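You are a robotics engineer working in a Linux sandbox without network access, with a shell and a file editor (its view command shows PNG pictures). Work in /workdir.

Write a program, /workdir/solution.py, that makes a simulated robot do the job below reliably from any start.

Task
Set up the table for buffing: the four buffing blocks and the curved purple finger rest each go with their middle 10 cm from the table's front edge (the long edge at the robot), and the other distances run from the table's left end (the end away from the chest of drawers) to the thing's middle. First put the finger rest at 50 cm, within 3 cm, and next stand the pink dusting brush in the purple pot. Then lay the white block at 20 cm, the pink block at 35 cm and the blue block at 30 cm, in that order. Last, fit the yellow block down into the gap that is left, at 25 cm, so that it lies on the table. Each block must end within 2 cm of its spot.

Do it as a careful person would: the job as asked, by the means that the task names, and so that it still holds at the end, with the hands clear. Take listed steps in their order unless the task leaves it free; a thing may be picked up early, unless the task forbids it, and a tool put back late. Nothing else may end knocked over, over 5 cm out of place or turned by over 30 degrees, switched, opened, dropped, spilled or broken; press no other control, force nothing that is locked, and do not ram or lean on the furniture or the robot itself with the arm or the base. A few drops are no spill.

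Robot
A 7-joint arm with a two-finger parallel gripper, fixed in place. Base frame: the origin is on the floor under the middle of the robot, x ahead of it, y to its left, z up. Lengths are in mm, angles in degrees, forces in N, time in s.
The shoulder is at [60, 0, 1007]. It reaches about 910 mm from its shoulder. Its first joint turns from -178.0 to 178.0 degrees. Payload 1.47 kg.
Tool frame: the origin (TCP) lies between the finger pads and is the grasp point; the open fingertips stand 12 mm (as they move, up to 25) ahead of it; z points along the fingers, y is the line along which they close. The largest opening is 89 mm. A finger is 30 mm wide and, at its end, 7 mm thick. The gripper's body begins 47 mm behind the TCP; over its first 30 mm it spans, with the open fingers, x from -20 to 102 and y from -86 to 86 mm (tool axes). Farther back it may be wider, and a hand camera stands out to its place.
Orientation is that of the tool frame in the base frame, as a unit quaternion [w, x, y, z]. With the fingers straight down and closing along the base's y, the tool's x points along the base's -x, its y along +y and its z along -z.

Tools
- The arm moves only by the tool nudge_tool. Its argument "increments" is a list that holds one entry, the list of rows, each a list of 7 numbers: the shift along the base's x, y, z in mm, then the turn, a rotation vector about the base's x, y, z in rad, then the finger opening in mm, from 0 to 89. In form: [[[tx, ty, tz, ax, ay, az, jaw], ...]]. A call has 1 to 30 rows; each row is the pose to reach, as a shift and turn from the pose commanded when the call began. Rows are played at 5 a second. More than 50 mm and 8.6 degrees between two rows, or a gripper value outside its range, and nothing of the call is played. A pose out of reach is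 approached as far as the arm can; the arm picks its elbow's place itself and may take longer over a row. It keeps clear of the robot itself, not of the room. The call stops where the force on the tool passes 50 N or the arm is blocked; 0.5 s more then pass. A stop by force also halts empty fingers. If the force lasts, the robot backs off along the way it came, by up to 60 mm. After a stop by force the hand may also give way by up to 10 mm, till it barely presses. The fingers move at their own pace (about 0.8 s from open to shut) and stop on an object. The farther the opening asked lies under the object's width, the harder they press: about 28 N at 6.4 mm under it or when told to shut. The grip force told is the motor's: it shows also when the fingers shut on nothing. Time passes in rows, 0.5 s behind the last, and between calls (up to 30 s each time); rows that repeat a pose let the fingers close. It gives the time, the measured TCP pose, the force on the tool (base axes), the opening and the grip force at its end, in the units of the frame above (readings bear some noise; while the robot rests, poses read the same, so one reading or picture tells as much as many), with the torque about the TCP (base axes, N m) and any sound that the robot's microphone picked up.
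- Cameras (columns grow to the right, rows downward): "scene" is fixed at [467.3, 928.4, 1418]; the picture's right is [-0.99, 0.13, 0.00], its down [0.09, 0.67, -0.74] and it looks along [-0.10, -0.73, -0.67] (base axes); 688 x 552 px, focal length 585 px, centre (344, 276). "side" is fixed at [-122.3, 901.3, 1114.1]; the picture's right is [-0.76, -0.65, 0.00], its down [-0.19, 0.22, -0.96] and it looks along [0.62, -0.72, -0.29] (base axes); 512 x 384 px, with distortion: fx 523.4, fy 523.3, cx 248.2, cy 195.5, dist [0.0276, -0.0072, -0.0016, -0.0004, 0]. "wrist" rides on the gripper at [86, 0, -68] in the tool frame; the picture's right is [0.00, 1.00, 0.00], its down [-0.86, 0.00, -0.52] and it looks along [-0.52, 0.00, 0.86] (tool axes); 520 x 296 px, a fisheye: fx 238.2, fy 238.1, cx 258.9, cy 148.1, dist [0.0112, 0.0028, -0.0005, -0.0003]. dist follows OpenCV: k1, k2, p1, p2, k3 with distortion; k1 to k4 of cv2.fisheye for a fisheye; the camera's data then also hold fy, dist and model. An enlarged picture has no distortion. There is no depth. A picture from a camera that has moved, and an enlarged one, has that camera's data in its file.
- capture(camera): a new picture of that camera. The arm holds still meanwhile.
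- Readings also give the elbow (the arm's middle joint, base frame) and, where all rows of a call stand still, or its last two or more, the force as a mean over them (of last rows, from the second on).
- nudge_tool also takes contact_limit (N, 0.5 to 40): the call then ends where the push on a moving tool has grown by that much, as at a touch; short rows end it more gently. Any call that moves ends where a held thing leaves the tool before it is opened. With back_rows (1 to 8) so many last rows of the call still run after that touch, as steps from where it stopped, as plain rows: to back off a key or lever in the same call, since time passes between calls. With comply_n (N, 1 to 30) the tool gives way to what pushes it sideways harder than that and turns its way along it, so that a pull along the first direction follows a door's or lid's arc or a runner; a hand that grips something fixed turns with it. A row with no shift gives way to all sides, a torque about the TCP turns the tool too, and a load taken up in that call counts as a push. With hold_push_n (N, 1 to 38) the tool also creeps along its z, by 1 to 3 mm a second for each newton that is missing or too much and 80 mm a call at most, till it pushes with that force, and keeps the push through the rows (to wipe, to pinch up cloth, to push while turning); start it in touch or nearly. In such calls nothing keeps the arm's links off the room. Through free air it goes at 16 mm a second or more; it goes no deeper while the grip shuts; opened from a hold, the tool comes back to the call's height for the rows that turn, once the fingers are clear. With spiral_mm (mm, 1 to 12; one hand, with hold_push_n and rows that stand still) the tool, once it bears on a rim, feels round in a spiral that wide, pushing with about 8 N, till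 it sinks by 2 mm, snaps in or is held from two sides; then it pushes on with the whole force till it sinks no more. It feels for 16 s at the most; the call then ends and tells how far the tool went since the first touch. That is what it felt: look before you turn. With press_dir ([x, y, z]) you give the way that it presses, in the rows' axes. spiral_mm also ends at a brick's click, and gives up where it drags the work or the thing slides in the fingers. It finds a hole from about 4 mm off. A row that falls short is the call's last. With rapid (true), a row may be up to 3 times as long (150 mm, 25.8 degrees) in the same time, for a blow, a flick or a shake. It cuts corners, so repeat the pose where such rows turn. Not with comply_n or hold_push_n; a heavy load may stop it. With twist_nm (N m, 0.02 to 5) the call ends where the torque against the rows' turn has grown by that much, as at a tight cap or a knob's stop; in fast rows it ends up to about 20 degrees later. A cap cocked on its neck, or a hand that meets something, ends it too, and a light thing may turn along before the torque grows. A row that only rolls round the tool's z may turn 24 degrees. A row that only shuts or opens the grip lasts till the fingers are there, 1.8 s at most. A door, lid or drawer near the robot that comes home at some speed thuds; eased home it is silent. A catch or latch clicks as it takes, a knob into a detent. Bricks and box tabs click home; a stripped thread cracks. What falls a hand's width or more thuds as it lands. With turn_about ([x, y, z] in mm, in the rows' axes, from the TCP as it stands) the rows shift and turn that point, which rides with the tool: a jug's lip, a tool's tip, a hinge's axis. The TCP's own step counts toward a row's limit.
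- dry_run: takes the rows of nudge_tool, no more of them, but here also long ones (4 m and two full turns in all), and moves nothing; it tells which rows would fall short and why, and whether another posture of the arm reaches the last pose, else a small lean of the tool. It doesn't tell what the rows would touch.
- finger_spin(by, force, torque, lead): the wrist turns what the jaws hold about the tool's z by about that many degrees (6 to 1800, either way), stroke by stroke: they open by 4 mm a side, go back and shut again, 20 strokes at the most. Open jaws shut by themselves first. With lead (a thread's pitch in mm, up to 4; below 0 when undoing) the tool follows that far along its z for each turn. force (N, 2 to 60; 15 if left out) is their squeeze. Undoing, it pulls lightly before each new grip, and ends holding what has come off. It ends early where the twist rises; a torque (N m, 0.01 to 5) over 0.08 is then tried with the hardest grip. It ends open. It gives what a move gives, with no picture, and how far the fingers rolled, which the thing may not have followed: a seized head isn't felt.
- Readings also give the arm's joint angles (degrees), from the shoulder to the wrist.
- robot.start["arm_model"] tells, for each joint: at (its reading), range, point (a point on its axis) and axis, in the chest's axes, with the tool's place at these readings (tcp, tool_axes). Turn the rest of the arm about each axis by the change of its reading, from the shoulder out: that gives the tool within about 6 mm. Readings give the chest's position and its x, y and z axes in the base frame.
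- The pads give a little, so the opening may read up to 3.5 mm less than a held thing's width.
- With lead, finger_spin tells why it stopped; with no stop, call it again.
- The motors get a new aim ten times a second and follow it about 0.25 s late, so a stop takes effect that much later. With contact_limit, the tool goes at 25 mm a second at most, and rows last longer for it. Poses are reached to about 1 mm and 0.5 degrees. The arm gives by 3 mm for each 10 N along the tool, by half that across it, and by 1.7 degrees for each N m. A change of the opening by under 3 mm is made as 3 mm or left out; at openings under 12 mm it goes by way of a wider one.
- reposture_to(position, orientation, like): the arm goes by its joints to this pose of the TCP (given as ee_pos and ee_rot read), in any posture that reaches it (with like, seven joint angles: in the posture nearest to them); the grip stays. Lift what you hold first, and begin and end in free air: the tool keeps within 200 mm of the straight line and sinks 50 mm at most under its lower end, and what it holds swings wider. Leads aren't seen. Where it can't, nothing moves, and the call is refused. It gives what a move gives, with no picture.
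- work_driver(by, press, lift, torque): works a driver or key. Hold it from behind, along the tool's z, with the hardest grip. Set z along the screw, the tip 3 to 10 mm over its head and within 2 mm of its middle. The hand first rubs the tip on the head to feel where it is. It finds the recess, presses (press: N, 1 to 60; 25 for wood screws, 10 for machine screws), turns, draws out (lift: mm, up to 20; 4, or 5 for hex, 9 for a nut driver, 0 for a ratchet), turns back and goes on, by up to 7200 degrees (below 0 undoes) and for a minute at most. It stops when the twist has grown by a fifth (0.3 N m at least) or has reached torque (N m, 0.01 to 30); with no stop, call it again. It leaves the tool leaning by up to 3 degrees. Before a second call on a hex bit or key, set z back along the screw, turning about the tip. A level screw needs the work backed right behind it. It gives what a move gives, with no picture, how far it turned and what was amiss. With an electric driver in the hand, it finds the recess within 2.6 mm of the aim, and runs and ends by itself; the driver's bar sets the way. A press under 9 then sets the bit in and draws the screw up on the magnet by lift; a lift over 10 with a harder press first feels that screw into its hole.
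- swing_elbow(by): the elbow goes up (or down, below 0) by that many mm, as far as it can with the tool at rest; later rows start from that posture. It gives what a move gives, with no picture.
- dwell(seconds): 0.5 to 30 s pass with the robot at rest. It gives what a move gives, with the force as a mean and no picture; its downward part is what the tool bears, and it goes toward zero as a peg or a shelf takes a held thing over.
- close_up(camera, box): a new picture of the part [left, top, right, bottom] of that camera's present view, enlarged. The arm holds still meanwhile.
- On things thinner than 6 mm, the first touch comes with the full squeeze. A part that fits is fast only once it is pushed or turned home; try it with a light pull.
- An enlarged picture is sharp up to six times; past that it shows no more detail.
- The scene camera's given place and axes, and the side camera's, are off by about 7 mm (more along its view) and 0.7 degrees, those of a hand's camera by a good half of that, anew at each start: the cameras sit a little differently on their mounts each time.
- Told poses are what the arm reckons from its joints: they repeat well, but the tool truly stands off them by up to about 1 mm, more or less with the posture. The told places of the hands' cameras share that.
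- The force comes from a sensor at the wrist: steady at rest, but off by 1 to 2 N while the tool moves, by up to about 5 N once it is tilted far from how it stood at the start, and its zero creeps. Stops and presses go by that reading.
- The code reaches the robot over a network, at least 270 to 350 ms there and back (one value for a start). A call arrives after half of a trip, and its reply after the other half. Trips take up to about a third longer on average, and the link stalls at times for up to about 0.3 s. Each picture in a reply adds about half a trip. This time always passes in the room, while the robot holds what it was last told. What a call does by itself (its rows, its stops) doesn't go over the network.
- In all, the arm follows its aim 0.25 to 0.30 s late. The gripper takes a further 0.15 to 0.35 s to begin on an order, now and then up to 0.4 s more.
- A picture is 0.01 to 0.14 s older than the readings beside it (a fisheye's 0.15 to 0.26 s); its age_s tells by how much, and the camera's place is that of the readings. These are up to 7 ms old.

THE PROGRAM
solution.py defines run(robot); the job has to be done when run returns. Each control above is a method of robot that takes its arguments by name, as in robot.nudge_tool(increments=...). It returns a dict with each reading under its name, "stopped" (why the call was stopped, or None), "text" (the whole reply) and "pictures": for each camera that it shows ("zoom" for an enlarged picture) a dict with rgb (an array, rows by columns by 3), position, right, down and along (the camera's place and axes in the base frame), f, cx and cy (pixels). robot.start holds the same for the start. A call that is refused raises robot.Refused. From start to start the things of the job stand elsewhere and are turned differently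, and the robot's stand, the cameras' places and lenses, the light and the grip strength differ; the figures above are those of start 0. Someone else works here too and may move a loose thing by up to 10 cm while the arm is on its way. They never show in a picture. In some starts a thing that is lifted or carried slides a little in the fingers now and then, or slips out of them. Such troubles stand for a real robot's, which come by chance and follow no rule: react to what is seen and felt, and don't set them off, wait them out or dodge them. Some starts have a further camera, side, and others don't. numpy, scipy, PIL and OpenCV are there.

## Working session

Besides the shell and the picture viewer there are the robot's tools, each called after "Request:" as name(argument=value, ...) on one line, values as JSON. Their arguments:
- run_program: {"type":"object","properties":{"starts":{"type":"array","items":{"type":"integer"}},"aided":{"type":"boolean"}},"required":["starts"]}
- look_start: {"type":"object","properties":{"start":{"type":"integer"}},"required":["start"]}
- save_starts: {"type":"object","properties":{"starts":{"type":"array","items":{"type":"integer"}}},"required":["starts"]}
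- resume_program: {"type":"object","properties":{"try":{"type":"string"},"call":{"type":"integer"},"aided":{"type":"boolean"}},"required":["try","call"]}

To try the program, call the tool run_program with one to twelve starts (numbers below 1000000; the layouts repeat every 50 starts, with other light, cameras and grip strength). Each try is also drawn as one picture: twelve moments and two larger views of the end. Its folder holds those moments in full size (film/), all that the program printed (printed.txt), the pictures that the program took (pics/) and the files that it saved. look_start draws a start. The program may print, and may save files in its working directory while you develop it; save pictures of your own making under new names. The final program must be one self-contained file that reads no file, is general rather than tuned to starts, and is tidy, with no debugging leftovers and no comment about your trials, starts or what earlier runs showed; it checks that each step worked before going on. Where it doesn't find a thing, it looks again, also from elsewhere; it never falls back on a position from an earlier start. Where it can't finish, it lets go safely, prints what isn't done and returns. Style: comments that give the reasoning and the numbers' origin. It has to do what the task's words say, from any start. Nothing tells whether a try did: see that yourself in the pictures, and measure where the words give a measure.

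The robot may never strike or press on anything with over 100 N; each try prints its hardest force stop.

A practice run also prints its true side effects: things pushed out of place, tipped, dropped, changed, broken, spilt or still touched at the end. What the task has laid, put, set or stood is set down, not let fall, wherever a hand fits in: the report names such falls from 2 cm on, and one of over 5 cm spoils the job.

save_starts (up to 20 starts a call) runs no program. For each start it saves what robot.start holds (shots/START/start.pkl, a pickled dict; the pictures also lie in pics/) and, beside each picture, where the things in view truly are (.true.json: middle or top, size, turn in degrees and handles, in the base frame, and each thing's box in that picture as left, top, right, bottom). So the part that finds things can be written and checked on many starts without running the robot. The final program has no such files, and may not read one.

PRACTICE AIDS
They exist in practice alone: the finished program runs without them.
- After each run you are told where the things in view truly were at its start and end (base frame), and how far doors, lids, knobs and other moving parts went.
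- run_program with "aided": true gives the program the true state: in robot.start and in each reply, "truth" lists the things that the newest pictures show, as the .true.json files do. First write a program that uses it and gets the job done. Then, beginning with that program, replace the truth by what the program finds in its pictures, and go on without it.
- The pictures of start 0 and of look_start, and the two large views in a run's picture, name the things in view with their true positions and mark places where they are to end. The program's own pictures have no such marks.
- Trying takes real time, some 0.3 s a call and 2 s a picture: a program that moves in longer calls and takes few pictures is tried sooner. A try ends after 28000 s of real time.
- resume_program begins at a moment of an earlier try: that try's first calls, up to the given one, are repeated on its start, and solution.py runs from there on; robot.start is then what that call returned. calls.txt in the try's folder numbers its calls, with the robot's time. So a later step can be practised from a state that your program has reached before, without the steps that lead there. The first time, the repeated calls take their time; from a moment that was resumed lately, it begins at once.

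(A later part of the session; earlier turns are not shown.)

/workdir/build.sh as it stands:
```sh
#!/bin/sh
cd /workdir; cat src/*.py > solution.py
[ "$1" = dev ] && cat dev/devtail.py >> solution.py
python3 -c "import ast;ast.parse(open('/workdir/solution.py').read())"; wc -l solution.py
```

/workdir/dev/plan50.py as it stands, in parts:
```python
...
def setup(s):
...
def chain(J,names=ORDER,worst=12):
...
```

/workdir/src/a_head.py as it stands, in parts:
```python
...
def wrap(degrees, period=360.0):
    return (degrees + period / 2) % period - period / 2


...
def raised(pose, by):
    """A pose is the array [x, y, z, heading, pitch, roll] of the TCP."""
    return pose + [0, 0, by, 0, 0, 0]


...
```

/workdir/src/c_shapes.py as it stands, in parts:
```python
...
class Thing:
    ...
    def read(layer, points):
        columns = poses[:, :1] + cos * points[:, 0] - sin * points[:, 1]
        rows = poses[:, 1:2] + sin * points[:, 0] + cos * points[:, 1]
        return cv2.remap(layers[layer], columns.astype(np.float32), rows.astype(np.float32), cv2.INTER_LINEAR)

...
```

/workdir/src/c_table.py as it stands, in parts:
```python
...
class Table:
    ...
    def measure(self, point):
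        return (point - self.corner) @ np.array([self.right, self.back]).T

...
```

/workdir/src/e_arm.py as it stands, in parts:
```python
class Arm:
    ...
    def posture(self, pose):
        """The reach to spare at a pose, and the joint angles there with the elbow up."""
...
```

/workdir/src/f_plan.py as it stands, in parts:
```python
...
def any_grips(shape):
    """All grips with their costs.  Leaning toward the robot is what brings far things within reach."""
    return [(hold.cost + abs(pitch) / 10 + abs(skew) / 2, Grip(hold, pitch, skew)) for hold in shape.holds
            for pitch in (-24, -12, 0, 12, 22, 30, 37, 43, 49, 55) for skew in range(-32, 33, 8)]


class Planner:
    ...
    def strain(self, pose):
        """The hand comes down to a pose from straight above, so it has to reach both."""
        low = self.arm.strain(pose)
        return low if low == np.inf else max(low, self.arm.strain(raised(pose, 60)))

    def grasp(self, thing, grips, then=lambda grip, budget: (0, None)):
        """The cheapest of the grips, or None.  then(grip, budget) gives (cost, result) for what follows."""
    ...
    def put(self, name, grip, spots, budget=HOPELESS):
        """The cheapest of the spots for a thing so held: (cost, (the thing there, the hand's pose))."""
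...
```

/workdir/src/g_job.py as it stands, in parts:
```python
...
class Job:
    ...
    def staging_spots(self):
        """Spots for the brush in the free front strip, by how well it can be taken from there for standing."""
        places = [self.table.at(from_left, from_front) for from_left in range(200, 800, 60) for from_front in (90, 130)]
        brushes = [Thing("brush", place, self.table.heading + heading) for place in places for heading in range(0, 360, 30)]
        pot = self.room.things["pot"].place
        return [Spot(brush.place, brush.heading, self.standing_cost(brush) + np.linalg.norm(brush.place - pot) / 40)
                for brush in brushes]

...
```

```bash
cd /workdir && cat src/g_job.py
```

```text
FROM_FRONT = 100.0
FROM_LEFT = {"finger rest": 500.0, "white block": 200.0, "pink block": 350.0, "blue block": 300.0, "yellow block": 250.0}
ORDER = ["finger rest", "brush", "white block", "pink block", "blue block", "yellow block"]
ATTEMPTS = 7

# Where the hand camera surveys the table from: mm from the left end, from the front edge and above
# the top, then the hand's heading against the table's and its pitch.  The first three see the edges.
STATIONS = [(500, 30, 330, -25, 0), (250, 0, 330, 10, 0), (120, 120, 310, -130, 25), (170, 360, 320, -160, 25),
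            (400, 400, 330, -180, 22), (620, 400, 320, -180, 22), (850, 400, 330, -170, 22),
            (720, 170, 320, -75, 5), (400, 210, 350, -180, 20)]
ALOFT = 210.0    # the TCP's height for travel: the tallest things are 120, a jump may sag 50, the fingers lead by 25
HOVER = 45.0     # the last look is taken this far above a grasp, with the fingertips clear of a block

# The hand leans over the tuft and takes the ferrule, so that it is above the brush once that stands on its handle.
STANDING_GRIPS = [(abs(pitch - 50) / 3, Grip(Hold(15, 0, 15, 0), pitch, 0)) for pitch in (50, 42)]
BRUSH_SLOPE = 3.3    # degrees: lying, it rests on the handle's end and on the thicker tuft


class Job:
    def __init__(self, robot):
        self.robot, self.arm = robot, Arm(robot)
        self.mount = np.zeros(6)
        self.table = self.room = self.planner = self.view = None
        self.snags = collections.Counter()    # grips that went wrong are less liked the next time
        self.grip_in_use = None

    # Seeing

    def picture(self):
        view = View(self.robot.capture(camera="wrist")["pictures"]["wrist"], (self.arm.pose[:3], self.arm.axes), self.arm.width)
        view.correct(self.mount)
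        return view

    def go_to(self, station):
        *place, heading, pitch = station
        angles = [self.table.heading + heading, pitch, 0]
        if self.room:
            self.rise()
        self.arm.jump(self.within_reach(np.array([*self.table.at(*place) - hand(*angles) @ CAMERA, *angles])))

    def view_from(self, station):
        self.go_to(station)
        return self.picture()

    def overlook(self, place, heading=180):
        """Put the camera straight above a place, with the fingers out of its way."""
        self.go_to((*self.table.measure(place), 305, heading, 20))

    def find_table(self):
        """Place the table roughly from afar, then trace its edges from close by.  Returns those views."""
        start = self.robot.start["pictures"]
        far = [View(start["scene"]), View(start["wrist"], (self.arm.pose[:3], self.arm.axes), self.arm.width)]
        for azimuth in (0, -60, 60, -120, 120, None):
            self.table = spot_table(far)
            if self.table:
                views = [self.view_from(station) for station in STATIONS[:3]]
                self.table = trace_table(views, self.table)
                if self.table:
                    return views
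                far += views
            if azimuth is not None:
                self.arm.jump(np.array([*(self.arm.shoulder + 380 * level(azimuth) + 60 * UP), azimuth + 40, 0, 0]))
                far.append(self.picture())
        raise Mishap("the table was not found")

    def feel_height(self, seen):
        """Sight gives the table's height within about 6 mm, a fingertip within 1 mm.
        A touch far off the height seen was on a thing, and is tried beside it."""
        for from_left in (500, 600, 400, 700):
            self.table.corner[2] = seen
            pose = np.array([*self.table.at(from_left, 80, lead(30)), self.table.heading + 180, 0, 0])
            self.arm.jump(raised(pose, ALOFT))
            self.arm.set_jaw(30)
            pose = self.arm.unwound(pose)
            self.arm.glide([raised(pose, 40)])
            touched = self.arm.feel(raised(pose, -16))
            felt = self.arm.pose[2] - lead(30)
            self.arm.glide([raised(pose, ALOFT)])
            if touched and abs(felt - seen) < 14:
                return felt
        raise Mishap("the table's top was not felt where it was seen")

    def survey(self):
        views = self.find_table()
        views += [self.view_from(station) for station in STATIONS[3:]]
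        self.mount, seen = calibrate(views, self.table.grid((0, 1000), (0, 560), 2), self.mount, False)
        self.table = Table([*self.table.corner[:2], self.feel_height(seen)], self.table.heading)
        self.mount, _ = calibrate(views, self.table.grid((0, 1000), (0, 560), 2), self.mount, True)
        self.table = trace_table(views[:3], self.table)
        if self.table is None:
            raise Mishap("the table's edges were not found again")
        things = []
        for name in ORDER + ["pot"]:
            thing = search(name, views, self.work_area())
            # A thing that was moved meanwhile blurs in the joint view, but shows in single ones.
            singles = (search(name, [view], self.work_area()) for view in views[::-1])
            things.append(next((found for found in itertools.chain([thing], singles) if found.sure), None) or self.hunt(name))
        self.room = Room(self.table, things, *relief(views, self.table, things))
        self.planner = Planner(self.arm, self.room)

    def work_area(self):
        return self.table.grid((-40, 1100), (-40, 640), 2)

    def hunt(self, name, near=None):
        """Look for a thing from one station after another, nearest first."""
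        stations = STATIONS if near is None else sorted(STATIONS, key=lambda s: np.linalg.norm(self.table.at(*s[:2]) - near))
        views = []
        for station in stations:
            views.append(self.view_from(station))
            thing = search(name, views[-1:], self.work_area())
            if thing.sure and thing.shown_in(views[-1]):
                return thing
        thing = search(name, views, self.work_area())
        if not thing.sure:
            raise Mishap(f"the {name} was not found")
        return thing

    def look(self, *wanted):
        """Bring all things in view up to date, for someone may have moved them (by 10 cm at most).
        Returns whether all the wanted ones were seen."""
        self.view, seen = self.picture(), set()
        for name, known in list(self.room.things.items()):
            if name in wanted or known.shown_in(self.view):
                reach = 110 + known.shape.radius
                thing = search(name, [self.view], Grid(known.place, known.heading, (-reach, reach), (-reach, reach), 2))
                if thing.sure and thing.shown_in(self.view):
                    heading = known.heading + wrap(thing.heading - known.heading, thing.shape.period)
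                    self.room.things[name] = Thing(name, thing.place, heading, thing.score)
                    seen.add(name)
        return seen.issuperset(wanted)

    def sight(self, name):
        """Where a thing is now, seen from here or else from higher up or elsewhere."""
        if not self.look(name):
            self.rise()
            if not self.look(name):
                self.room.things[name], self.view = self.hunt(name, self.room.things[name].place), None
        return self.room.things[name]

    # Moving

    def within_reach(self, pose):
        """A pose high in the air, drawn toward the robot until it is reached with ease.  The wrist
        also stays over the table's front part, as a lamp may overhang the back."""
        inward = np.r_[unit((self.arm.shoulder - pose[:3])[:2]), 0, 0, 0, 0]
        while self.arm.posture(pose)[0] < 20 or self.table.measure(to_base(pose, -self.arm.length * UP))[1] > 420:
            pose = pose + 10 * inward
        return self.arm.unwound(pose)

    def aloft(self, pose):
        return self.within_reach(raised(pose, max(self.table.height + ALOFT - pose[2], 0)))

    def steer(self, pose):
        """Take the empty hand to a pose nearby, over whatever is in the way."""
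        points = hand_points(round(self.arm.jaw))
        self.arm.glide(self.planner.route(self.arm.pose, pose, points, list(self.room.things.values())) + [pose])

    def rise(self):
        if self.arm.pose[2] < self.table.height + ALOFT - 10:
            self.steer(self.aloft(self.arm.pose))
        if self.arm.jaw < 80:
            self.arm.set_jaw(80)    # the fingers hide less when they are apart

    def travel(self, pose):
        """Take the empty hand high above a pose."""
        self.rise()
        self.arm.jump(self.aloft(pose))

    def carry(self, pose, load):
        """Take the held thing, given as tool points, to above a pose, as low as the way allows."""
        points = np.vstack([hand_points(round(self.arm.width)), load])
        detours = [self.table.at(from_left, from_front) for from_left in range(100, 900, 60) for from_front in range(110, 420, 60)]
        self.arm.glide(self.planner.route(self.arm.pose, pose, points, list(self.room.things.values()), detours))
        self.check_hold()

    def check_hold(self):
        if self.arm.width < 6:
            raise Mishap("the fingers are empty")

    def pick(self, name, grips, then):
        """Take a thing and return the plan for it.  Each look from nearer corrects the plan."""
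        def plan_for(choice):
            plan = self.planner.grasp(self.room.things[name], [(cost + self.snags[name, grip], grip) for cost, grip in choice], then)
            if plan is None:
                raise Mishap(f"no grip on the {name} was found")
            return plan

        self.travel(plan_for(grips).pose)
        self.sight(name)
        plan = plan_for(grips)
        self.grip_in_use = name, plan.grip
        if np.abs(plan.pose - self.arm.pose)[[0, 1, 3]].max() > 60:
            self.travel(plan.pose)
        self.arm.jaw = plan.opening
        self.steer(raised(plan.pose, HOVER))
        before = self.room.things[name]
        if not self.look(name) or np.linalg.norm(self.room.things[name].place - before.place) > 15:
            self.grip_in_use = None
            raise Mishap(f"the {name} is no longer where it was seen")
        plan = plan_for([(0, plan.grip)])
        self.arm.jaw = plan.opening
        self.arm.glide([raised(plan.pose, HOVER - 8)])
        if self.arm.feel(plan.pose, 4):
            if self.arm.pose[2] > plan.pose[2] + 4:
                raise Mishap(f"the fingers met something on the way down to the {name}")
            self.arm.glide([raised(self.arm.pose, 1.5)])
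        self.arm.set_jaw(0)
        if not -9 < self.arm.width - plan.grip.hold.width < 6:
            self.arm.set_jaw(plan.opening)
            raise Mishap(f"the fingers did not close on the {name}")
        return plan

    def shift(self, name, spots):
        """Move a thing to the best of these spots; should all be taken meanwhile, park it."""
        plan = self.pick(name, any_grips(SHAPES[name]), lambda grip, budget: self.planner.put(name, grip, spots, budget))
        there, pose = plan.then
        with self.holding(name, plan.grip) as load:
            self.carry(pose, load)
            self.look()
            if self.room.gap(there.body(), self.room.others(name)) < 2:
                _, free = self.planner.put(name, plan.grip, spots + self.parking(there.place, 30))
                if free is None:
                    raise Mishap(f"no free place for the {name} was found")
                self.carry(free[1], load)
            self.set_down()
        self.arm.glide([raised(self.arm.pose, HOVER + 10)])

    @contextlib.contextmanager
    def holding(self, name, grip):
        """While a thing is held it is no obstacle; afterwards it is expected under the hand."""
        thing = self.room.things.pop(name)
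        try:
            yield to_tool(held_pose(thing, grip), thing.body())
        finally:
            heading = self.arm.pose[3] - grip.hold.turn
            middle = held_pose(Thing(name, np.zeros(3), heading), grip)
            self.room.things[name] = Thing(name, [*(self.arm.pose - middle)[:2], self.table.height], heading)

    def set_down(self):
        """Lower what is held until it bears on something, and open just enough to free it."""
        lowest = to_base(self.arm.pose, hand_points(round(self.arm.width)))[:, 2].min() - self.table.height
        self.arm.feel(raised(self.arm.pose, -lowest - 4))
        self.check_hold()
        self.arm.set_jaw(self.arm.width + 12)

    def parking(self, near, cost=0.0):
        """Spots in the front part of the table, off the row that the things are to end in."""
        places = [self.table.at(from_left, from_front) for from_left in range(150, 900, 40) for from_front in range(100, 320, 40)
                  if from_front > 210 or from_left > 600]
        return [Spot(place, self.table.heading + heading, cost + np.linalg.norm(place - near) / 30)
                for place in places for heading in range(0, 360, 90)]

    # The steps

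    def goal(self, name):
        return self.table.at(FROM_LEFT[name], FROM_FRONT)

    def goal_spots(self, name):
        """Blocks lie side by side, end on to the edge, as only so do they fit 5 cm apart."""
        if name == "finger rest":
            headings = [(self.room.things[name].heading + turned, abs(turned) / 45) for turned in range(-180, 180, 20)]
        else:
            headings = [(self.table.heading, 0), (self.table.heading + 180, 0)]
        return [Spot(self.goal(name) + aside * self.table.right + back * self.table.back, heading, cost + aside ** 2 / 2 + back ** 2 / 5)
                for aside in (0, -3, 3) for back in (0, -4, 4, -8) for heading, cost in headings]

    def in_place(self, name):
        """Within about half the allowance; the other half is left for the errors of sight."""
        thing = self.room.things[name]
        aside, back = np.abs(self.table.measure(thing.place) - [FROM_LEFT[name], FROM_FRONT])
        if name == "finger rest":
            return math.hypot(aside, back) < 16
        return aside < 7 and back < 11 and abs(wrap(thing.heading - self.table.heading, 180)) < 7

    def lay(self, name):
        spots = self.goal_spots(name)
        bodies = [Thing(name, spot.place, spot.heading).body() for spot in spots]
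        for other in self.room.others(name):
            if other.shape.holds and max(self.room.gap(body, [other]) for body in bodies) < 2:
                self.shift(other.name, self.parking(other.place))
                self.sight(other.name)
        self.shift(name, spots)
        self.sight(name)
        return self.in_place(name)

    def upright(self, grip, budget=HOPELESS):
        """The best pose that holds the brush upright in the pot, the fingertips dipping into its mouth."""
        brush, pot = Thing("brush", np.zeros(3), 0.0), self.room.things["pot"]
        tip = to_tool(held_pose(brush, grip), brush.at((-57, 0), 6.5))
        best = np.inf, None
        for heading in range(0, 360, 10):
            pose = np.array([0, 0, 0, heading, grip.pitch + BRUSH_SLOPE - 90, 0])
            fingertip = to_base(pose, hand_points(15))[:, 2].min()
            pose[:3] = pot.place + 8 * level(heading) - to_base(pose, tip) * [1, 1, 0] + (POT_HEIGHT - 9 - fingertip) * UP
            cost = self.planner.strain(pose)
            if cost < min(best[0], budget):
                points = to_base(pose, hand_points(30))
                others = [thing for thing in self.room.others("pot") if thing.name != "brush"]
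                cost += cramped(self.room.gap(points, others), 20) + cramped(self.room.gap(points), 12) / 2
                best = min(best, (cost, self.arm.unwound(pose)), key=lambda option: option[0])
        return best

    def standing_cost(self, brush):
        plan = self.planner.grasp(brush, STANDING_GRIPS)
        return plan.cost if plan else np.inf

    def staging_spots(self):
        """Spots for the brush in the free front strip, by how well it can be taken from there for standing."""
        places = [self.table.at(from_left, from_front) for from_left in range(200, 800, 60) for from_front in (90, 130)]
        brushes = [Thing("brush", place, self.table.heading + heading) for place in places for heading in range(0, 360, 30)]
        pot = self.room.things["pot"].place
        return [Spot(brush.place, brush.heading, self.standing_cost(brush) + np.linalg.norm(brush.place - pot) / 40)
                for brush in brushes]

    def stand_brush(self):
        if self.standing_cost(self.room.things["brush"]) > 25:
            # Far out, the hand can only lean toward the robot; so the brush is first laid down within easy reach.
            self.shift("brush", self.staging_spots())
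            self.sight("brush")
        plan = self.pick("brush", STANDING_GRIPS, self.upright)
        with self.holding("brush", plan.grip) as load:
            pose = plan.then
            for _ in range(4):
                self.carry(pose, load)
                seen = self.look("pot")
                before, (_, pose) = pose, self.upright(plan.grip)
                if seen and np.abs(pose - before).max() < 12:
                    break
            else:
                raise Mishap("the pot was not found")
            self.arm.glide([raised(pose, self.arm.pose[2] - pose[2])])
            if self.arm.feel(pose) and self.arm.pose[2] > pose[2] + 25:
                raise Mishap("the brush did not go into the pot")
            self.check_hold()
            self.arm.set_jaw(30)    # lets the tuft (25 mm) pass, and still fits into the mouth
            self.arm.glide([self.arm.pose + [*(-50 * self.arm.axes[:, 2]), 0, 0, 0]], 10)
            self.arm.glide([raised(self.arm.pose, 40)])
        return self.brush_in_pot()

    def brush_in_pot(self):
        """Look into the pot from above.  Empty, it is purple all over, bluer than it is red; no part of the brush is."""
        pot = self.room.things.pop("filled pot", None) or self.room.things["pot"]
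        self.room.things["pot"] = Thing("pot", pot.place, 0.0)
        for heading in (180, 130, 230):
            self.overlook(pot.place, heading)
            if self.look("pot"):
                break
        else:
            self.room.things["pot"] = self.hunt("pot", pot.place)
            raise Mishap("the pot could not be looked into")
        pot = self.room.things["pot"]
        colour, seen = self.view.sample(pot.at(inside(MOUTH, 1.5, 2), POT_HEIGHT)[None])
        share = (colour[..., 2] < colour[..., 1])[seen].mean()
        self.share = share
        if share < 0.08:
            self.room.things.setdefault("brush", Thing("brush", pot.place, 0.0))
            return False
        self.room.things.pop("brush", None)
        self.room.things["filled pot"] = Thing("filled pot", self.room.things.pop("pot").place, 0.0)
        return True

    def recover(self):
        """After a mishap: put down what is still held, and take the hand up."""
        if self.grip_in_use:
            self.snags[self.grip_in_use] += 4
        if self.arm.jaw == 0 and self.arm.width >= 6:
            self.set_down()
        self.rise()

    def do(self, name):
        for attempt in range(ATTEMPTS):
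            self.grip_in_use = None
            try:
                if name != "brush":
                    done = self.lay(name)
                else:
                    done = attempt > 0 and self.brush_in_pot() or self.stand_brush()
                if done:
                    return True
            except Mishap as mishap:
                print(f"{name}: {mishap}")
                self.recover()
        return False

    def undone(self):
        """Look everything over from above, and list the steps that no longer hold."""
        failed = [] if self.brush_in_pot() else ["brush"]
        self.overlook(self.table.at(330, FROM_FRONT + 30))
        if not self.look(*FROM_LEFT):
            for name in FROM_LEFT:
                self.overlook(self.room.things[name].place)
                self.sight(name)
        for name in FROM_LEFT:
            # 6 mm of the allowance are left for the errors of sight.
            if np.linalg.norm(self.room.things[name].place - self.goal(name)) > (24 if name == "finger rest" else 14):
                failed.append(name)
        return sorted(failed, key=ORDER.index)


def run(robot):
    job = Job(robot)
    to_do = list(ORDER)
    try:
        job.survey()
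        for _ in range(3):
            while to_do and job.do(to_do[0]):
                to_do.pop(0)
            if to_do:
                break
            to_do = job.undone()
            if not to_do:
                break
    except Mishap as mishap:
        print(f"Giving up: {mishap}")
    print("Not done: " + ", ".join(to_do) if to_do else "The table is set up.")
```

```bash
cd /workdir && cat dev/devtail.py dev/plan50.py dev/load.py dev/ed.py dev/show.py; ls runs | tail -30
```

```text
# ---- dev only
import pickle, time, traceback
class _Rec:
    def __init__(s, robot):
        s._r = robot; s.start = robot.start; s.Refused = robot.Refused; s.log = []; s.truth = robot.start.get('truth'); s.clock=0
    def __getattr__(s, name):
        def call(**kw):
            try: rep = getattr(s._r, name)(**kw)
            except s._r.Refused as e:
                s.log.append((name, kw, ('refused', str(e)))); raise
            s.log.append((name, kw, rep)); s.clock = rep.get('clock', s.clock)
            if rep.get('truth'): s.truth = rep['truth']
            if 'ee_pos' in rep:
                print(len(s.log), name, {k: v for k, v in kw.items() if k == 'contact_limit'}, 'rows', len(kw['increments'][0]) if 'increments' in kw else '', rep['clock'], rep['ee_pos'], 'w', rep['gripper_width'], 'F', rep['ft_force'], 'j', [round(j) for j in rep['joint angles']], 'elb', round(rep['elbow'][2]), (rep['stopped'] or '').replace('the force on the tool changed by as much as was asked; the commanded pose now lies on the row\'s line, as far along as the tool got','TOUCH')[:250], _inhand(rep), file=_LOG, flush=True)
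            return rep
        return call
def _truths(truth):
    out = []
    for t in truth or []:
        n = {'glitter finger rest': 'finger rest', 'dusting brush': 'brush', 'brush pot': 'pot', 'buffing block': 'block'}.get(t['name'])
        if n: out.append((n, np.array(t['centre']), t['yaw'] + (56 if n == 'finger rest' else 0), t.get('tilt', 0)))
    return out
def _inhand(rep):
    tr = _truths(rep.get('truth')); p = np.array(rep['ee_pos'])
    if rep['grasp_force'] < 10 or not tr: return ''
    x = min(tr, key=lambda x: np.linalg.norm(x[1] - p)); w, a, b, c = rep['ee_rot']
    return 'HELD %s tool%s h%.0f tilt %s' % (x[0], np.round((x[1] - p) @ Rotation.from_quat([a, b, c, w]).as_matrix()), x[1][2] - 760, x[3])
def _trace(cls, name, show):
    inner = getattr(cls, name)
    def outer(self, *a, **k):
        t0 = time.process_time(); r = inner(self, *a, **k)
        text = show(self, a, r)
        if text: print('   ', name, text, '(%.1fs)' % (time.process_time() - t0), file=_LOG, flush=True)
        return r
    setattr(cls, name, outer)
def _show_things(job, a, r):
    out = [str(a), str(r)]
    for n, t in job.room.things.items():
        if getattr(t, '_shown', 0) or not t.score: continue
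        t._shown = 1
        s = '%s uv%s h%.0f s%.2f' % (n, np.round(job.table.measure(t.place)).astype(int), wrap(t.heading - job.table.heading), t.score)
        tr = [x for x in _truths(job.robot.truth) if n.endswith(x[0])]
        if tr:
            x = min(tr, key=lambda x: np.linalg.norm((x[1] - t.place)[:2]))
            s += ' err%s %.1f' % (np.round((t.place - x[1])[:2], 1), wrap(t.heading - x[2], t.shape.period))
        out.append(s)
    return '\n          '.join(out)
_trace(Job, 'look', _show_things)
_trace(Job, 'survey', lambda j, a, r: 'table %s %.2f mount %s ' % (np.round(j.table.corner, 1), j.table.heading, np.round(j.mount, 2)) + _show_things(j, a, r))
_trace(Job, 'pick', lambda j, a, r: '%s cost %.1f %s open %.0f pose %s width %.1f' % (a[0], r.cost, r.grip, r.opening, np.round(r.pose), j.arm.width))
_trace(Job, 'hunt', lambda j, a, r: '%s %s %.2f' % (a[0], np.round(j.table.measure(r.place)), r.score))
_trace(Job, 'recover', lambda j, a, r: 'RECOVERED')
_trace(Planner, 'route', lambda p, a, r: 'len %d top %.0f lift %.0f' % (len(r), max(q[2] for q in r) - p.room.table.height, max(q[2] for q in r) - max(a[0][2], a[1][2])) if len(a) > 4 else '')
_trace(Job, 'brush_in_pot', lambda j, a, r: '%s share %.2f' % (r, j.share))
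_run = run
def run(robot):
    global _LOG
    _LOG = open('log.txt', 'w'); rec = _Rec(robot)
    try: _run(rec)
    except Exception: traceback.print_exc(file=_LOG); print(traceback.format_exc()[-600:])
    finally:
        pickle.dump((rec.start, rec.log), open('rec.pkl', 'wb')); _LOG.close(); print('clock', rec.clock, 'cpu %.0f' % time.process_time())
exec(open('/workdir/dev/load.py').read())
import json
class R: pass
Hs=[pickle.load(open(f.replace('out.pkl','room.pkl'),'rb'))[1] for f in PROBES]
H=np.sort(Hs,axis=0)[6]
def setup(s):
    st=pickle.load(open(f'/workdir/shots/{s}/start.pkl','rb')); tr={}
    for f in sorted(glob.glob(f'/workdir/shots/{s}/pics/*.true.json')):
        t=json.load(open(f))['things']
        if sum(x['name']=='buffing block' for x in t)==4 or not tr: tr={**truths(t),**tr} if sum(x['name']=='buffing block' for x in t)==4 else {k:v for k,v in truths(t).items() if k in('rest','pot','brush')}
        for x in t:
            if x['name']=='table front strip': strip=x
    yaw=strip['yaw']+90; T=Table(np.array(strip['top'])-135*level(yaw)+750*level(yaw+90),yaw)
    things=[Thing(FULL[n],[*x[0][:2],760],x[1]+(56 if n=='rest' else 0)) for n,x in tr.items()]
    r=R(); r.start=st; J=Job(r); J.table=T; J.room=Room(T,things,T.grid((-20,1100),(-20,640),5),H); J.planner=Planner(J.arm,J.room)
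    return J
def chain(J,names=ORDER,worst=12):
    T,P=J.table,J.planner; out=[]
    detours=[T.at(u,v) for u in range(100,900,60) for v in range(110,420,60)]
    for name in names:
        if name not in J.room.things: out.append(name+' unseen'); continue
        t0=time.time(); th=J.room.things[name]
        spots=J.staging_spots() if name=='brush' else J.goal_spots(name)
        plan=P.grasp(th,any_grips(th.shape),lambda g,b:P.put(name,g,spots,b))
        if plan is None: out.append(name+' NONE'); continue
        there,pose=plan.then; g=plan.grip
        pts=to_base(plan.pose,hand_points(plan.opening)); del J.room.things[name]
        try: way=P.route(plan.pose,pose,np.vstack([hand_points(round(g.hold.width)),to_tool(held_pose(th,g),th.body())]),list(J.room.things.values()),detours)
        except Mishap: way=[plan.pose-1000]
        lift=max(w[2] for w in way)-plan.pose[2]
        if plan.cost>worst+(6 if name=='brush' else 0) or lift<0 or lift>70:
            out.append('%s c%.0f al%d tn%d p%d s%d op%d gap%.0f clut%.0f spare%.0f ->%s h%.0f lift%.0f n%d %.0fs'%(name,plan.cost,g.hold.along,g.hold.turn,g.pitch,g.skew,plan.opening,J.room.gap(pts,J.room.others(name)),J.room.gap(pts),J.arm.posture(plan.pose)[0],np.round(T.measure(there.place)),wrap(there.heading-T.heading),lift,len(way),time.time()-t0))
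        J.room.things[name]=there
        if name=='brush':
            plan=P.grasp(there,STANDING_GRIPS,J.upright); del J.room.things[name]
            if plan is None: out.append('stand NONE'); continue
            try: way=P.route(plan.pose,plan.then,np.vstack([hand_points(15),to_tool(plan.pose,there.body())]),list(J.room.things.values()),detours)
            except Mishap: way=[]
            if plan.cost>8 or not way: out.append('stand c%.0f n%d'%(plan.cost,len(way)))
            J.room.things['filled pot']=Thing('filled pot',J.room.things.pop('pot').place,0)
    return out
if __name__=='__main__':
    for s in sys.argv[1:]:
        out=chain(setup(int(s)))
        if out: print(s,' | '.join(out),flush=True)
import pickle,glob,time,sys,os
exec(''.join(open(f).read() for f in sorted(glob.glob('/workdir/src/*.py'))))
np.set_printoptions(suppress=True,precision=2,linewidth=200)
def load(path):
    o=pickle.load(open(path,'rb'))
    views=[View(p,p['tcp'],p['jaw']) for p in o['survey']]
    return o,views
PROBES=sorted(glob.glob('/workdir/runs/00[89]_*/out.pkl'))
def mosaic(ims,cols):
    H=max(i.shape[0] for i in ims);W=max(i.shape[1] for i in ims)
    rows=(len(ims)+cols-1)//cols
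    S=np.zeros((rows*H,cols*W,3),np.uint8)
    for k,i in enumerate(ims): S[k//cols*H:k//cols*H+i.shape[0],k%cols*W:k%cols*W+i.shape[1]]=i if i.ndim==3 else i[...,None]
    return S
def tobgr(c):
    g=c[...,0]-(c[...,1]+c[...,2])/3
    return np.clip(np.exp(np.dstack([g+c[...,2],g,g+c[...,1]]))*200-8,0,255).astype(np.uint8)
def ready(f):
    o,views=load(f); c,b,l,yaw=o['table']; m,h=pickle.load(open(f.replace('out.pkl','cal.pkl'),'rb'))
    for v in views: v.correct(m)
    return o,views,Table(c,yaw),m
def heat(H,mx=130):
    im=cv2.applyColorMap(np.clip(H*255/mx,0,255).astype(np.uint8),cv2.COLORMAP_TURBO); im[H==0]=0
    return im[::-1]
def truths(truth):
    out={}; k=0
    for t in truth:
        n={'glitter finger rest':'rest','dusting brush':'brush','brush pot':'pot'}.get(t['name'])
        if t['name']=='buffing block': n=['white','pink','blue','yellow'][k]; k+=1
        if n: out[n]=(np.array(t['centre']),t['yaw'],t.get('tilt',0))
    return out
FULL={'rest':'finger rest','brush':'brush','pot':'pot','white':'white block','pink':'pink block','blue':'blue block','yellow':'yellow block'}
def error(t,tr):
    c,yaw=tr[0],tr[1]
    if t.name=='finger rest': yaw+=56
    return np.array([*(t.place-c)[:2],wrap(t.heading-yaw,t.shape.period),t.score])
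def sub(p,a,b,n=1):
    p='/workdir/'+p; s=open(p).read(); assert a in s,(p,a); assert n==0 or s.count(a)==n,(p,a,s.count(a)); open(p,'w').write(s.replace(a,b))
def cut(p,a,z,b):
    p='/workdir/'+p; s=open(p).read(); i=s.index(a); j=len(s) if z is None else s.index(z,i); open(p,'w').write(s[:i]+b+s[j:])
import sys,pickle,cv2,numpy as np,glob
run=glob.glob('/workdir/runs/'+sys.argv[1]+'*')[0] if not sys.argv[1].startswith('/') else sys.argv[1]
start,log=pickle.load(open(run+'/rec.pkl','rb'))
ims=[]
for k in sys.argv[2:]:
    p=list(log[int(k)-1][2]['pictures'].values())[0]; im=np.ascontiguousarray(p['rgb'][...,::-1]); cv2.putText(im,k,(5,20),0,.6,(0,255,0),2); ims.append(im)
cols=2 if len(ims)<7 else 3
while len(ims)%cols: ims.append(ims[0]*0)
S=np.vstack([np.hstack(ims[i:i+cols]) for i in range(0,len(ims),cols)])
if cols==2: S=cv2.resize(S,None,fx=1.3,fy=1.3,interpolation=cv2.INTER_CUBIC)
cv2.imwrite('/workdir/v/a.png',S)
002_start1
005_start0
006_start0
007_start27
008_start27
008_start4
009_start11
009_start18
009_start2
009_start22
009_start35
009_start36
009_start7
009_start77
010_start0
011_start101
011_start102
011_start103
011_start104
011_start105
011_start106
011_start107
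011_start108
011_start109
011_start110
011_start111
011_start177
```

View /workdir/start0/pics/000_scene.png

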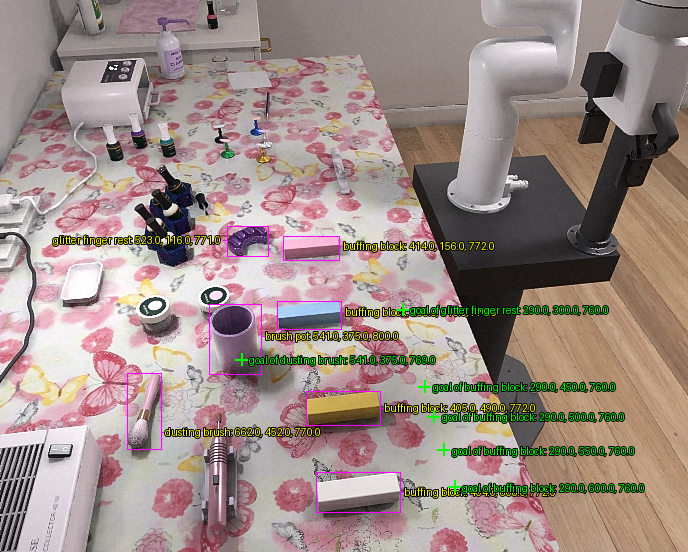

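```bash
cd /workdir && ./build.sh dev && ls runs/011_start111 && cat runs/011_start111/log.txt | cut -c1-230 | tail -n +16 | head -80
```

```text
1295 solution.py
calls.txt
film
film.png
log.txt
pics
printed.txt
rec.pkl
solution.py
          None
          finger rest uv[667 329] h-14 s0.67 err[ 2.2 -1.3] 0.8
          brush uv[346 471] h83 s0.53 err[ 0.1 -1.3] 0.1
          white block uv[170 212] h-0 s0.95 err[ 0.4 -2.3] -0.2
          pink block uv[577 221] h-0 s0.71 err[ 0.8 -1.2] -0.2
          blue block uv[421 258] h-0 s0.74 err[ 0.2 -1.7] 0.1
          yellow block uv[293 216] h-0 s0.55 err[ 0.9 -1.5] 0.1
          pot uv[396 395] h-87 s0.91 err[-0.  -2.1] -0.1 (15.3s)
24 reposture_to {} rows  60.3 [577.0, 177.8, 969.5] w 29.6 F [0.3, 0.1, 0.1] j [19, 15, 0, 98, 0, 68, -57] elb 1277  
    look ('finger rest',)
          True
          finger rest uv[667 328] h-15 s1.09 err[ 1.  -1.9] 0.7
          pink block uv[578 222] h-0 s0.95 err[ 1.6 -1.8] -0.1 (0.2s)
26 nudge_tool {} rows 12 64.7 [575.9, 178.1, 833.3] w 58.4 F [0.1, -0.1, -0.1] j [18, 23, 1, 109, 0, 47, -57] elb 1255  
    look ('finger rest',)
          True
          finger rest uv[669 328] h-14 s0.98 err[ 1.5 -3.3] 1.0
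          pink block uv[578 222] h-0 s0.67 err[ 1.9 -2.4] 0.1 (0.2s)
28 nudge_tool {} rows 3 66.9 [576.0, 175.9, 826.0] w 58.4 F [-0.1, 0.0, 0.3] j [18, 24, 1, 110, 0, 46, -57] elb 1253  
29 nudge_tool {'contact_limit': 3.0} rows 11 70.0 [576.7, 176.6, 787.4] w 58.4 F [0.0, -0.2, 0.0] j [18, 28, 1, 110, -1, 42, -57] elb 1239  
30 nudge_tool {} rows 3 71.8 [576.6, 176.7, 787.7] w 33.6 F [0.3, -0.2, 0.2] j [18, 28, 1, 110, -1, 42, -57] elb 1240  HELD finger rest tool[ 2. -7. 17.] h11 tilt 0
    pick finger rest cost 1.8 Grip(hold=Hold(along=6, turn=-90, width=33, cost=0), pitch=0, roll=0, skew=0) open 59 pose [576. 176. 788. 256.   0.   0.] width 33.6 (0.6s)
    route len 22 top 43 lift 15 (0.9s)
31 nudge_tool {} rows 24 78.5 [347.7, 344.0, 803.0] w 33.6 F [0.2, -0.1, -0.2] j [35, 12, 15, 132, -5, 36, -22] elb 1283  HELD finger rest tool[ 1. -7. 17.] h26 tilt 0
    look ()
          True (0.0s)
33 nudge_tool {'contact_limit': 3.0} rows 9 81.4 [347.5, 344.3, 788.0] w 33.6 F [0.0, -0.2, 0.6] j [35, 14, 15, 133, -6, 34, -21] elb 1278 stopped in row 8: TOUCH HELD finger rest tool[ 2. -7. 17.] h11 tilt 0
34 nudge_tool {} rows 3 83.3 [347.5, 344.3, 788.0] w 45.6 F [0.1, -0.2, 0.0] j [35, 14, 15, 133, -6, 34, -21] elb 1278  
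35 nudge_tool {} rows 4 85.0 [347.2, 344.1, 843.1] w 45.6 F [0.1, -0.2, -0.1] j [34, 7, 16, 131, -3, 42, -24] elb 1292  
    look ('finger rest',)
          True
          pink block uv[577 220] h-0 s0.71 err[-0.5 -0.8] -0.1
          finger rest uv[501 101] h-10 s0.89 err[ 2.  -3.7] 1.3 (0.2s)
37 nudge_tool {} rows 12 91.2 [347.6, 343.8, 969.5] w 45.6 F [0.0, -0.1, 0.1] j [33, -4, 16, 121, 1, 63, -27] elb 1303  
38 reposture_to {} rows  93.7 [649.4, 406.0, 969.6] w 45.6 F [-0.7, 0.1, 1.5] j [21, 38, 2, 77, 59, 60, -100] elb 1204  
    look ('brush',)
          False
          white block uv[170 213] h-1 s0.81 err[ 1.2 -2.1] -0.8
          yellow block uv[293 216] h-0 s0.59 err[ 1.2 -0.7] 0.1
          finger rest uv[498  99] h-11 s0.48 err[ 0.  -0.6] 0.7 (1.5s)
    look ('brush',)
          False
          white block uv[170 213] h-1 s0.80 err[ 1.  -2.3] -0.6
          yellow block uv[293 216] h0 s0.64 err[ 1.3 -1.3] 0.2
          finger rest uv[499 100] h-12 s0.48 err[ 0.3 -1.1] -0.5 (1.6s)
41 reposture_to {} rows  101.8 [586.8, 446.1, 995.2] w 45.6 F [0.0, 0.2, 0.3] j [45, 32, 0, 75, -18, 58, 52] elb 1229  
    hunt brush [345. 472.] 0.70 (2.9s)
43 reposture_to {} rows  109.5 [676.2, 478.2, 969.4] w 45.6 F [-0.1, 0.2, 0.9] j [37, 47, 2, 58, -2, 49, -26] elb 1168  
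44 nudge_tool {} rows 12 113.3 [707.3, 502.1, 839.2] w 60.9 F [-0.1, 0.4, 0.9] j [37, 68, 2, 41, -3, 44, -26] elb 1067  
    look ('brush',)
          True
          brush uv[347 471] h83 s0.50 err[ 0.3 -1.7] 0.1 (0.6s)
46 nudge_tool {} rows 3 115.9 [706.6, 501.0, 830.6] w 60.9 F [-0.1, 0.2, 0.9] j [37, 68, 2, 42, -2, 42, -27] elb 1066  
47 nudge_tool {'contact_limit': 3.0} rows 11 119.0 [707.4, 501.6, 798.8] w 60.9 F [-0.1, 0.5, 1.4] j [37, 72, 2, 41, -3, 41, -27] elb 1047 stopped in row 11: TOUCH 
48 nudge_tool {} rows 15 122.8 [684.4, 483.1, 970.2] w 60.9 F [-0.3, 0.3, 0.7] j [36, 51, 3, 52, -3, 51, -27] elb 1153  
    recover RECOVERED (0.0s)
49 reposture_to {} rows  125.3 [635.5, 451.1, 970.0] w 60.9 F [0.2, -0.1, 0.8] j [42, 44, 0, 58, -15, 63, 46] elb 1181  
    look ('pot',)
          True
          brush uv[346 472] h82 s0.73 err[ 0.7 -1. ] -0.8
          blue block uv[421 259] h-0 s0.76 err[ 1.2 -1.6] 0.1
          pot uv[396 395] h-0 s1.20 err[-0.2 -2.1] 0.0 (1.1s)
    brush_in_pot False share 0.00 (1.1s)
51 reposture_to {} rows  132.3 [684.2, 482.9, 969.7] w 60.9 F [-0.5, 0.2, 0.8] j [38, 50, 1, 52, -1, 51, -26] elb 1153  
    look ('brush',)
          True
          brush uv[346 471] h82 s0.59 err[ 0.4 -1.5] -0.5
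          yellow block uv[293 217] h-0 s0.66 err[ 1.6 -1. ] 0.1 (1.2s)
53 nudge_tool {} rows 13 140.2 [706.5, 446.0, 833.7] w 33.6 F [-0.7, 0.1, 1.5] j [7, 72, 39, 51, 20, 48, -88] elb 1058  
    look ('brush',)
          True
          brush uv[342 472] h83 s0.64 err[1.6 3.1] -0.0 (0.6s)
55 nudge_tool {} rows 3 142.8 [708.5, 450.4, 825.2] w 30.9 F [-0.7, 0.1, 1.6] j [9, 75, 38, 47, 19, 49, -88] elb 1045  
56 nudge_tool {'contact_limit': 3.0} rows 11 145.8 [707.9, 449.8, 789.2] w 30.9 F [-0.6, 0.2, 1.6] j [10, 79, 38, 45, 19, 48, -91] elb 1023  
57 nudge_tool {} rows 3 147.9 [707.9, 449.8, 789.3] w 15.1 F [-0.8, 0.2, 1.7] j [10, 79, 38, 45, 19, 48, -90] elb 1023  HELD brush tool[16.  3. 54.] h10 tilt 17
    pick brush cost 68.0 Grip(hold=Hold(along=-47, turn=180, width=15, cost=6.0), pitch=53, roll=0, skew=10) open 32 pose [708. 450. 788. 273.  53.   0.] width 15.1 (6.0s)
58 nudge_tool {'contact_limit': 3.0} rows 4 150.4 [707.9, 449.7, 789.3] w 15.1 F [-0.9, 0.3, 2.2] j [10, 79, 38, 45, 19, 48, -90] elb 1023 stopped in row 2: TOUCH HELD brush tool[16.  3. 54.] h10 tilt 17
59 nudge_tool {} rows 3 152.3 [707.9, 449.7, 789.3] w 26.9 F [-0.7, 0.2, 1.6] j [10, 79, 38, 45, 19, 48, -90] elb 1023  
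60 nudge_tool {} rows 17 156.6 [650.2, 410.0, 969.5] w 26.9 F [-0.5, 0.0, 1.3] j [-6, 47, 45, 79, 26, 46, -86] elb 1181  
    recover RECOVERED (0.0s)
```

```bash
cd /workdir && cat > dev/t10.py <<'EOF'
import sys
a=sys.argv[1:]; sys.argv=sys.argv[:1]
exec(open('/workdir/dev/plan50.py').read())
for s in a:
    J=setup(int(s)); T,P=J.table,J.planner
    chain(J,['finger rest'])
    th=J.room.things['brush']; spots=J.staging_spots()
    plan=P.grasp(th,any_grips(th.shape),lambda g,b:P.put('brush',g,spots,b))
    print(s,np.round(T.measure(th.place)),round(wrap(th.heading-T.heading)),'pot',np.round(T.measure(J.room.things['pot'].place)),plan.cost,plan.grip)
    for p in np.linspace(plan.pose,plan.then[1],10):
        p=raised(p,30); sp,j=J.arm.posture(p); print('  ',np.round(p),round(sp),np.round(j),J.arm.strain(p))
EOF
python3 dev/t10.py 5 11 36
```

```text
5 [348. 472.] 83 pot [420. 360.] 15.795659665049882 Grip(hold=Hold(along=-12, turn=180, width=15, cost=0.39112720688094155), pitch=55, skew=0)
   [709. 481. 818. 263.  55.   0.] 23 [ 28.  67.   0.  54.  69.  46. -97.] 0.5686061125438091
   [670. 481. 818. 250.  55.   0.] 74 [  34.   53.    0.   78.   91.   29. -100.] 2.0440137005188017
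   [630. 481. 818. 238.  55.   0.] 110 [  41.   47.    0.   91.  130.   18. -100.] inf
   [590. 481. 818. 225.  55.   0.] 99 [  46.   44.    0.   87. -179.    7. -148.] inf
   [551. 481. 818. 213.  55.   0.] 142 [  42.   38.    0.  101. -149.   15.  133.] inf
   [511. 481. 818. 200.  55.   0.] 174 [  50.   34.    0.  109. -119.   27.  126.] 8.455789108347092
   [471. 481. 818. 188.  55.   0.] 182 [ 58.  32.   0. 111. -97.  40. 127.] 0.0018050575665139086
   [431. 481. 818. 175.  55.   0.] 172 [ 66.  34.   0. 109. -80.  52. 129.] 0.0
   [392. 481. 818. 163.  55.   0.] 148 [ 73.  37.   0. 102. -65.  64. 132.] 0.0
   [352. 480. 818. 150.  55.   0.] 117 [ 77.  42.   0.  93. -53.  77. 135.] 0.0
11 [348. 472.] 83 pot [397. 396.] 67.8068970597075 Grip(hold=Hold(along=-47, turn=180, width=15, cost=6.0), pitch=49, skew=8)
   [706. 449. 819. 271.  49.   0.] 16 [ 25.  68.   0.  49.  57.  56. -95.] 2.7830737482524883
   [664. 454. 819. 258.  49.   0.] 75 [ 31.  51.   0.  79.  73.  35. -98.] 0.41391603986170455
   [621. 459. 819. 244.  49.   0.] 124 [ 38.  43.   0.  95. 102.  20. -90.] 6.9675914095391684
   [579. 465. 819. 231.  49.   0.] 162 [ 46.  40.   0. 106. 167.  15. -67.] inf
   [536. 470. 819. 217.  49.   0.] 168 [  38.   36.    0.  108. -176.   13.   93.] inf
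   [494. 475. 819. 204.  49.   0.] 188 [  48.   31.    0.  113. -118.   21.  111.] 11.718919175620881
   [451. 481. 819. 190.  49.   0.] 193 [ 58.  29.   0. 114. -92.  34. 118.] 0.6418666378220884
   [408. 486. 819. 177.  49.   0.] 179 [ 67.  31.   0. 110. -74.  48. 123.] 0.0
   [366. 492. 819. 163.  49.   0.] 150 [ 74.  35.   0. 103. -60.  61. 128.] 0.0
   [323. 497. 819. 150.  49.   0.] 114 [ 79.  41.   0.  92. -48.  75. 133.] 0.0
36 [348. 472.] 83 pot [426. 314.] 13.2113147929442 Grip(hold=Hold(along=-12, turn=180, width=15, cost=0.39112720688094155), pitch=55, skew=0)
   [709. 481. 818. 263.  55.   0.] 23 [ 28.  67.   0.  54.  69.  46. -97.] 0.5988223561270487
   [670. 475. 818. 250.  55.   0.] 77 [  34.   53.    0.   79.   91.   29. -102.] 1.8993543461922342
   [630. 468. 818. 238.  55.   0.] 116 [  40.   45.    0.   93.  128.   18. -104.] inf
   [590. 461. 818. 225.  55.   0.] 113 [  44.   42.    0.   92.  172.    8. -149.] inf
   [551. 454. 818. 213.  55.   0.] 153 [  41.   35.    0.  104. -153.   15.  143.] inf
   [511. 447. 818. 200.  55.   0.] 194 [  47.   30.    0.  114. -125.   27.  132.] 12.881236652888186
   [471. 441. 818. 188.  55.   0.] 212 [  56.   28.    0.  119. -103.   39.  131.] 0.15371190709108384
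   [431. 434. 818. 175.  55.   0.] 210 [ 64.  28.   0. 118. -84.  50. 133.] 0.0
   [392. 427. 818. 163.  55.   0.] 195 [ 70.  30.   0. 114. -69.  61. 136.] 0.0
   [352. 420. 818. 150.  55.   0.] 171 [ 75.  33.   0. 109. -56.  72. 139.] 0.0
```

```bash
cd /workdir && for s in 101 102 103 104 105 106 107 108 109 110 177; do echo "== $s"; grep -a "HELD\|left the tool" runs/011_start$s/log.txt | sed -E 's/.*(stopped.{0,60})?(HELD.*)/\2/' | sed 's/HELD //; s/finger rest/R/; s/brush/B/; s/tool//; s/tilt /t/' | tr -s ' ' | tr '\n' ';' | cut -c1-700; echo; done
```

```text
== 101
R [ 0. 7. 17.] h11 t0;R [ 0. 7. 17.] h26 t0;R [ 0. 7. 17.] h26 t0;R [ 1. 8. 18.] h11 t0;B [-0. -0. 23.] h10 t12;B [-0. -0. 24.] h23 t12;B [-0. 0. 24.] h10 t12;B [-0. -1. 29.] h10 t20;B [-1. 0. 29.] h164 t90;B [-1. -0. 29.] h164 t90;B [-2. -1. 28.] h78 t90;

== 102
R [ 1. 7. 17.] h11 t0;R [ 1. 7. 17.] h27 t0;R [ 1. 7. 17.] h11 t0;B [11. -0. 18.] h10 t19;B [ 38. -25. 68.] h10 t18;pot [136. 57. 126.] h40 t0;pot [-59. -2. 159.] h40 t0;pot [-60. -1. 159.] h40 t0;pot [-57. -2. 160.] h40 t0;pot [-62. 18. 186.] h40 t0;block [ 10. -27. 265.] h12 t0;block [-186. -41. 154.] h12 t0;pot [-59. -2. 160.] h40 t0;pot [-60. -0. 159.] h40 t0;pot [-57. -1. 160.] h40 t0;pot [-61. 18. 186.] h40 t0;block [ 9. -26. 265.] h12 t0;block [-187. -42. 154.] h12 t0;pot [-60. -2. 160.] h40 t0;pot [-59. -1. 160.] h40 t0;pot [-58. -0. 160.] h40 t0;pot [-62. 18. 185.] h40 t0;block [ 12. -27. 264.] h12 t0;block [-187. -40. 155.] h12 t0;pot [-59. -3. 161.] h40 t0;pot [-61. -1. 160.] h40 

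== 103
R [ 1. 7. 20.] h11 t0;R [ 1. 7. 20.] h25 t1;R [ 1. 7. 21.] h11 t0;B [ 7. -0. 19.] h10 t22;B [ 7. -0. 20.] h50 t22;B [ 6. -0. 20.] h10 t22;B [-1. -0. 30.] h10 t18;B [-2. -1. 29.] h164 t89;B [-2. -0. 30.] h163 t88;B [-2. -0. 29.] h78 t89;

== 104
R [ 1. -7. 17.] h11 t0;R [13. -5. 33.] h11 t0;R [12. -6. 33.] h11 t0;R [12. -6. 33.] h11 t0;B [-12. 0. 17.] h10 t18;B [-12. -0. 17.] h24 t17;B [-12. -0. 17.] h10 t17;B [ 1. -0. 31.] h10 t20;B [ 1. -0. 31.] h161 t89;B [ 0. -1. 31.] h161 t90;B [ 1. 0. 30.] h75 t89;

== 105
R [-1. 7. 18.] h11 t0;R [-1. 7. 18.] h25 t0;R [-0. 8. 18.] h25 t0;R [-1. 7. 18.] h11 t0;B [-3. -0. 26.] h10 t18;B [-3. -0. 26.] h24 t18;B [-3. -0. 26.] h10 t18;B [ 0. -0. 29.] h10 t18;B [-0. 0. 29.] h163 t90;B [-0. 0. 29.] h163 t89;B [-0. 0. 29.] h77 t90;

== 106
R [ 3. 7. 16.] h11 t0;R [ 2. 7. 16.] h27 t0;R [ 2. 7. 16.] h11 t0;B [ 5. -0. 18.] h10 t19;B [ 5. 0. 18.] h26 t22;B [ 4. 1. 18.] h25 t21;B [ 4. 1. 17.] h10 t21;B [ 0. 0. 30.] h10 t17;B [ 1. -0. 29.] h68 t54;B [ 1. -0. 28.] h157 t84;B [ 0. -0. 28.] h157 t84;B [ 1. -1. 28.] h77 t84;

== 107
R [ 1. -7. 17.] h11 t0;R [ 2. -7. 17.] h26 t0;R [ 1. -7. 17.] h11 t0;B [-16. 0. 13.] h10 t18;B [-16. -0. 13.] h26 t18;B [-16. -1. 14.] h10 t18;B [-0. -0. 30.] h10 t20;B [ 0. 0. 30.] h161 t89;B [ 0. 1. 31.] h160 t89;B [ 0. -0. 30.] h76 t89;

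== 108
R [ 0. 7. 17.] h11 t0;R [ 1. 8. 17.] h26 t0;R [ 1. 8. 17.] h11 t0;B [-15. -0. 14.] h10 t18;B [-15. 0. 15.] h49 t17;B [-15. 0. 16.] h10 t17;B [-0. -0. 29.] h10 t21;B [-2. -0. 26.] h167 t88;B [-2. -1. 26.] h167 t88;B [-2. -0. 26.] h80 t88;

== 109
R [-1. -8. 17.] h11 t0;R [-1. -8. 17.] h26 t0;R [-1. -7. 17.] h11 t0;B [ 8. 0. 18.] h10 t20;B [ 7. -1. 19.] h24 t20;B [ 7. -0. 18.] h10 t19;B [-0. 0. 30.] h10 t19;B [ 1. 0. 29.] h161 t86;B [ 1. 0. 29.] h161 t85;B [ 1. -0. 29.] h161 t86;B [ 0. 1. 29.] h77 t86;

== 110
R [ 2. -7. 20.] h11 t0;R [ 2. -8. 19.] h26 t1;R [ 2. -7. 20.] h11 t1;B [ 5. 0. 19.] h10 t20;B [ 5. 0. 19.] h49 t21;B [ 5. 0. 18.] h10 t20;B [ 1. 0. 30.] h10 t18;B [-1. 1. 30.] h162 t90;B [-1. 1. 30.] h162 t90;B [-1. 0. 30.] h76 t90;

== 177
R [-3. 8. 23.] h12 t1;R [-12. 11. 34.] h11 t0;R [-12. 11. 34.] h11 t0;R [ 3. -8. 21.] h11 t0;R [ 3. -8. 21.] h25 t0;R [ 3. -7. 21.] h11 t0;B [14. 1. 20.] h10 t17;B [13. -0. 20.] h47 t11;B [14. 0. 20.] h10 t10;B [-0. 1. 30.] h10 t19;B [ 1. 1. 31.] h161 t89;B [ 0. 1. 32.] h161 t89;B [ 0. 1. 31.] h75 t90;
```

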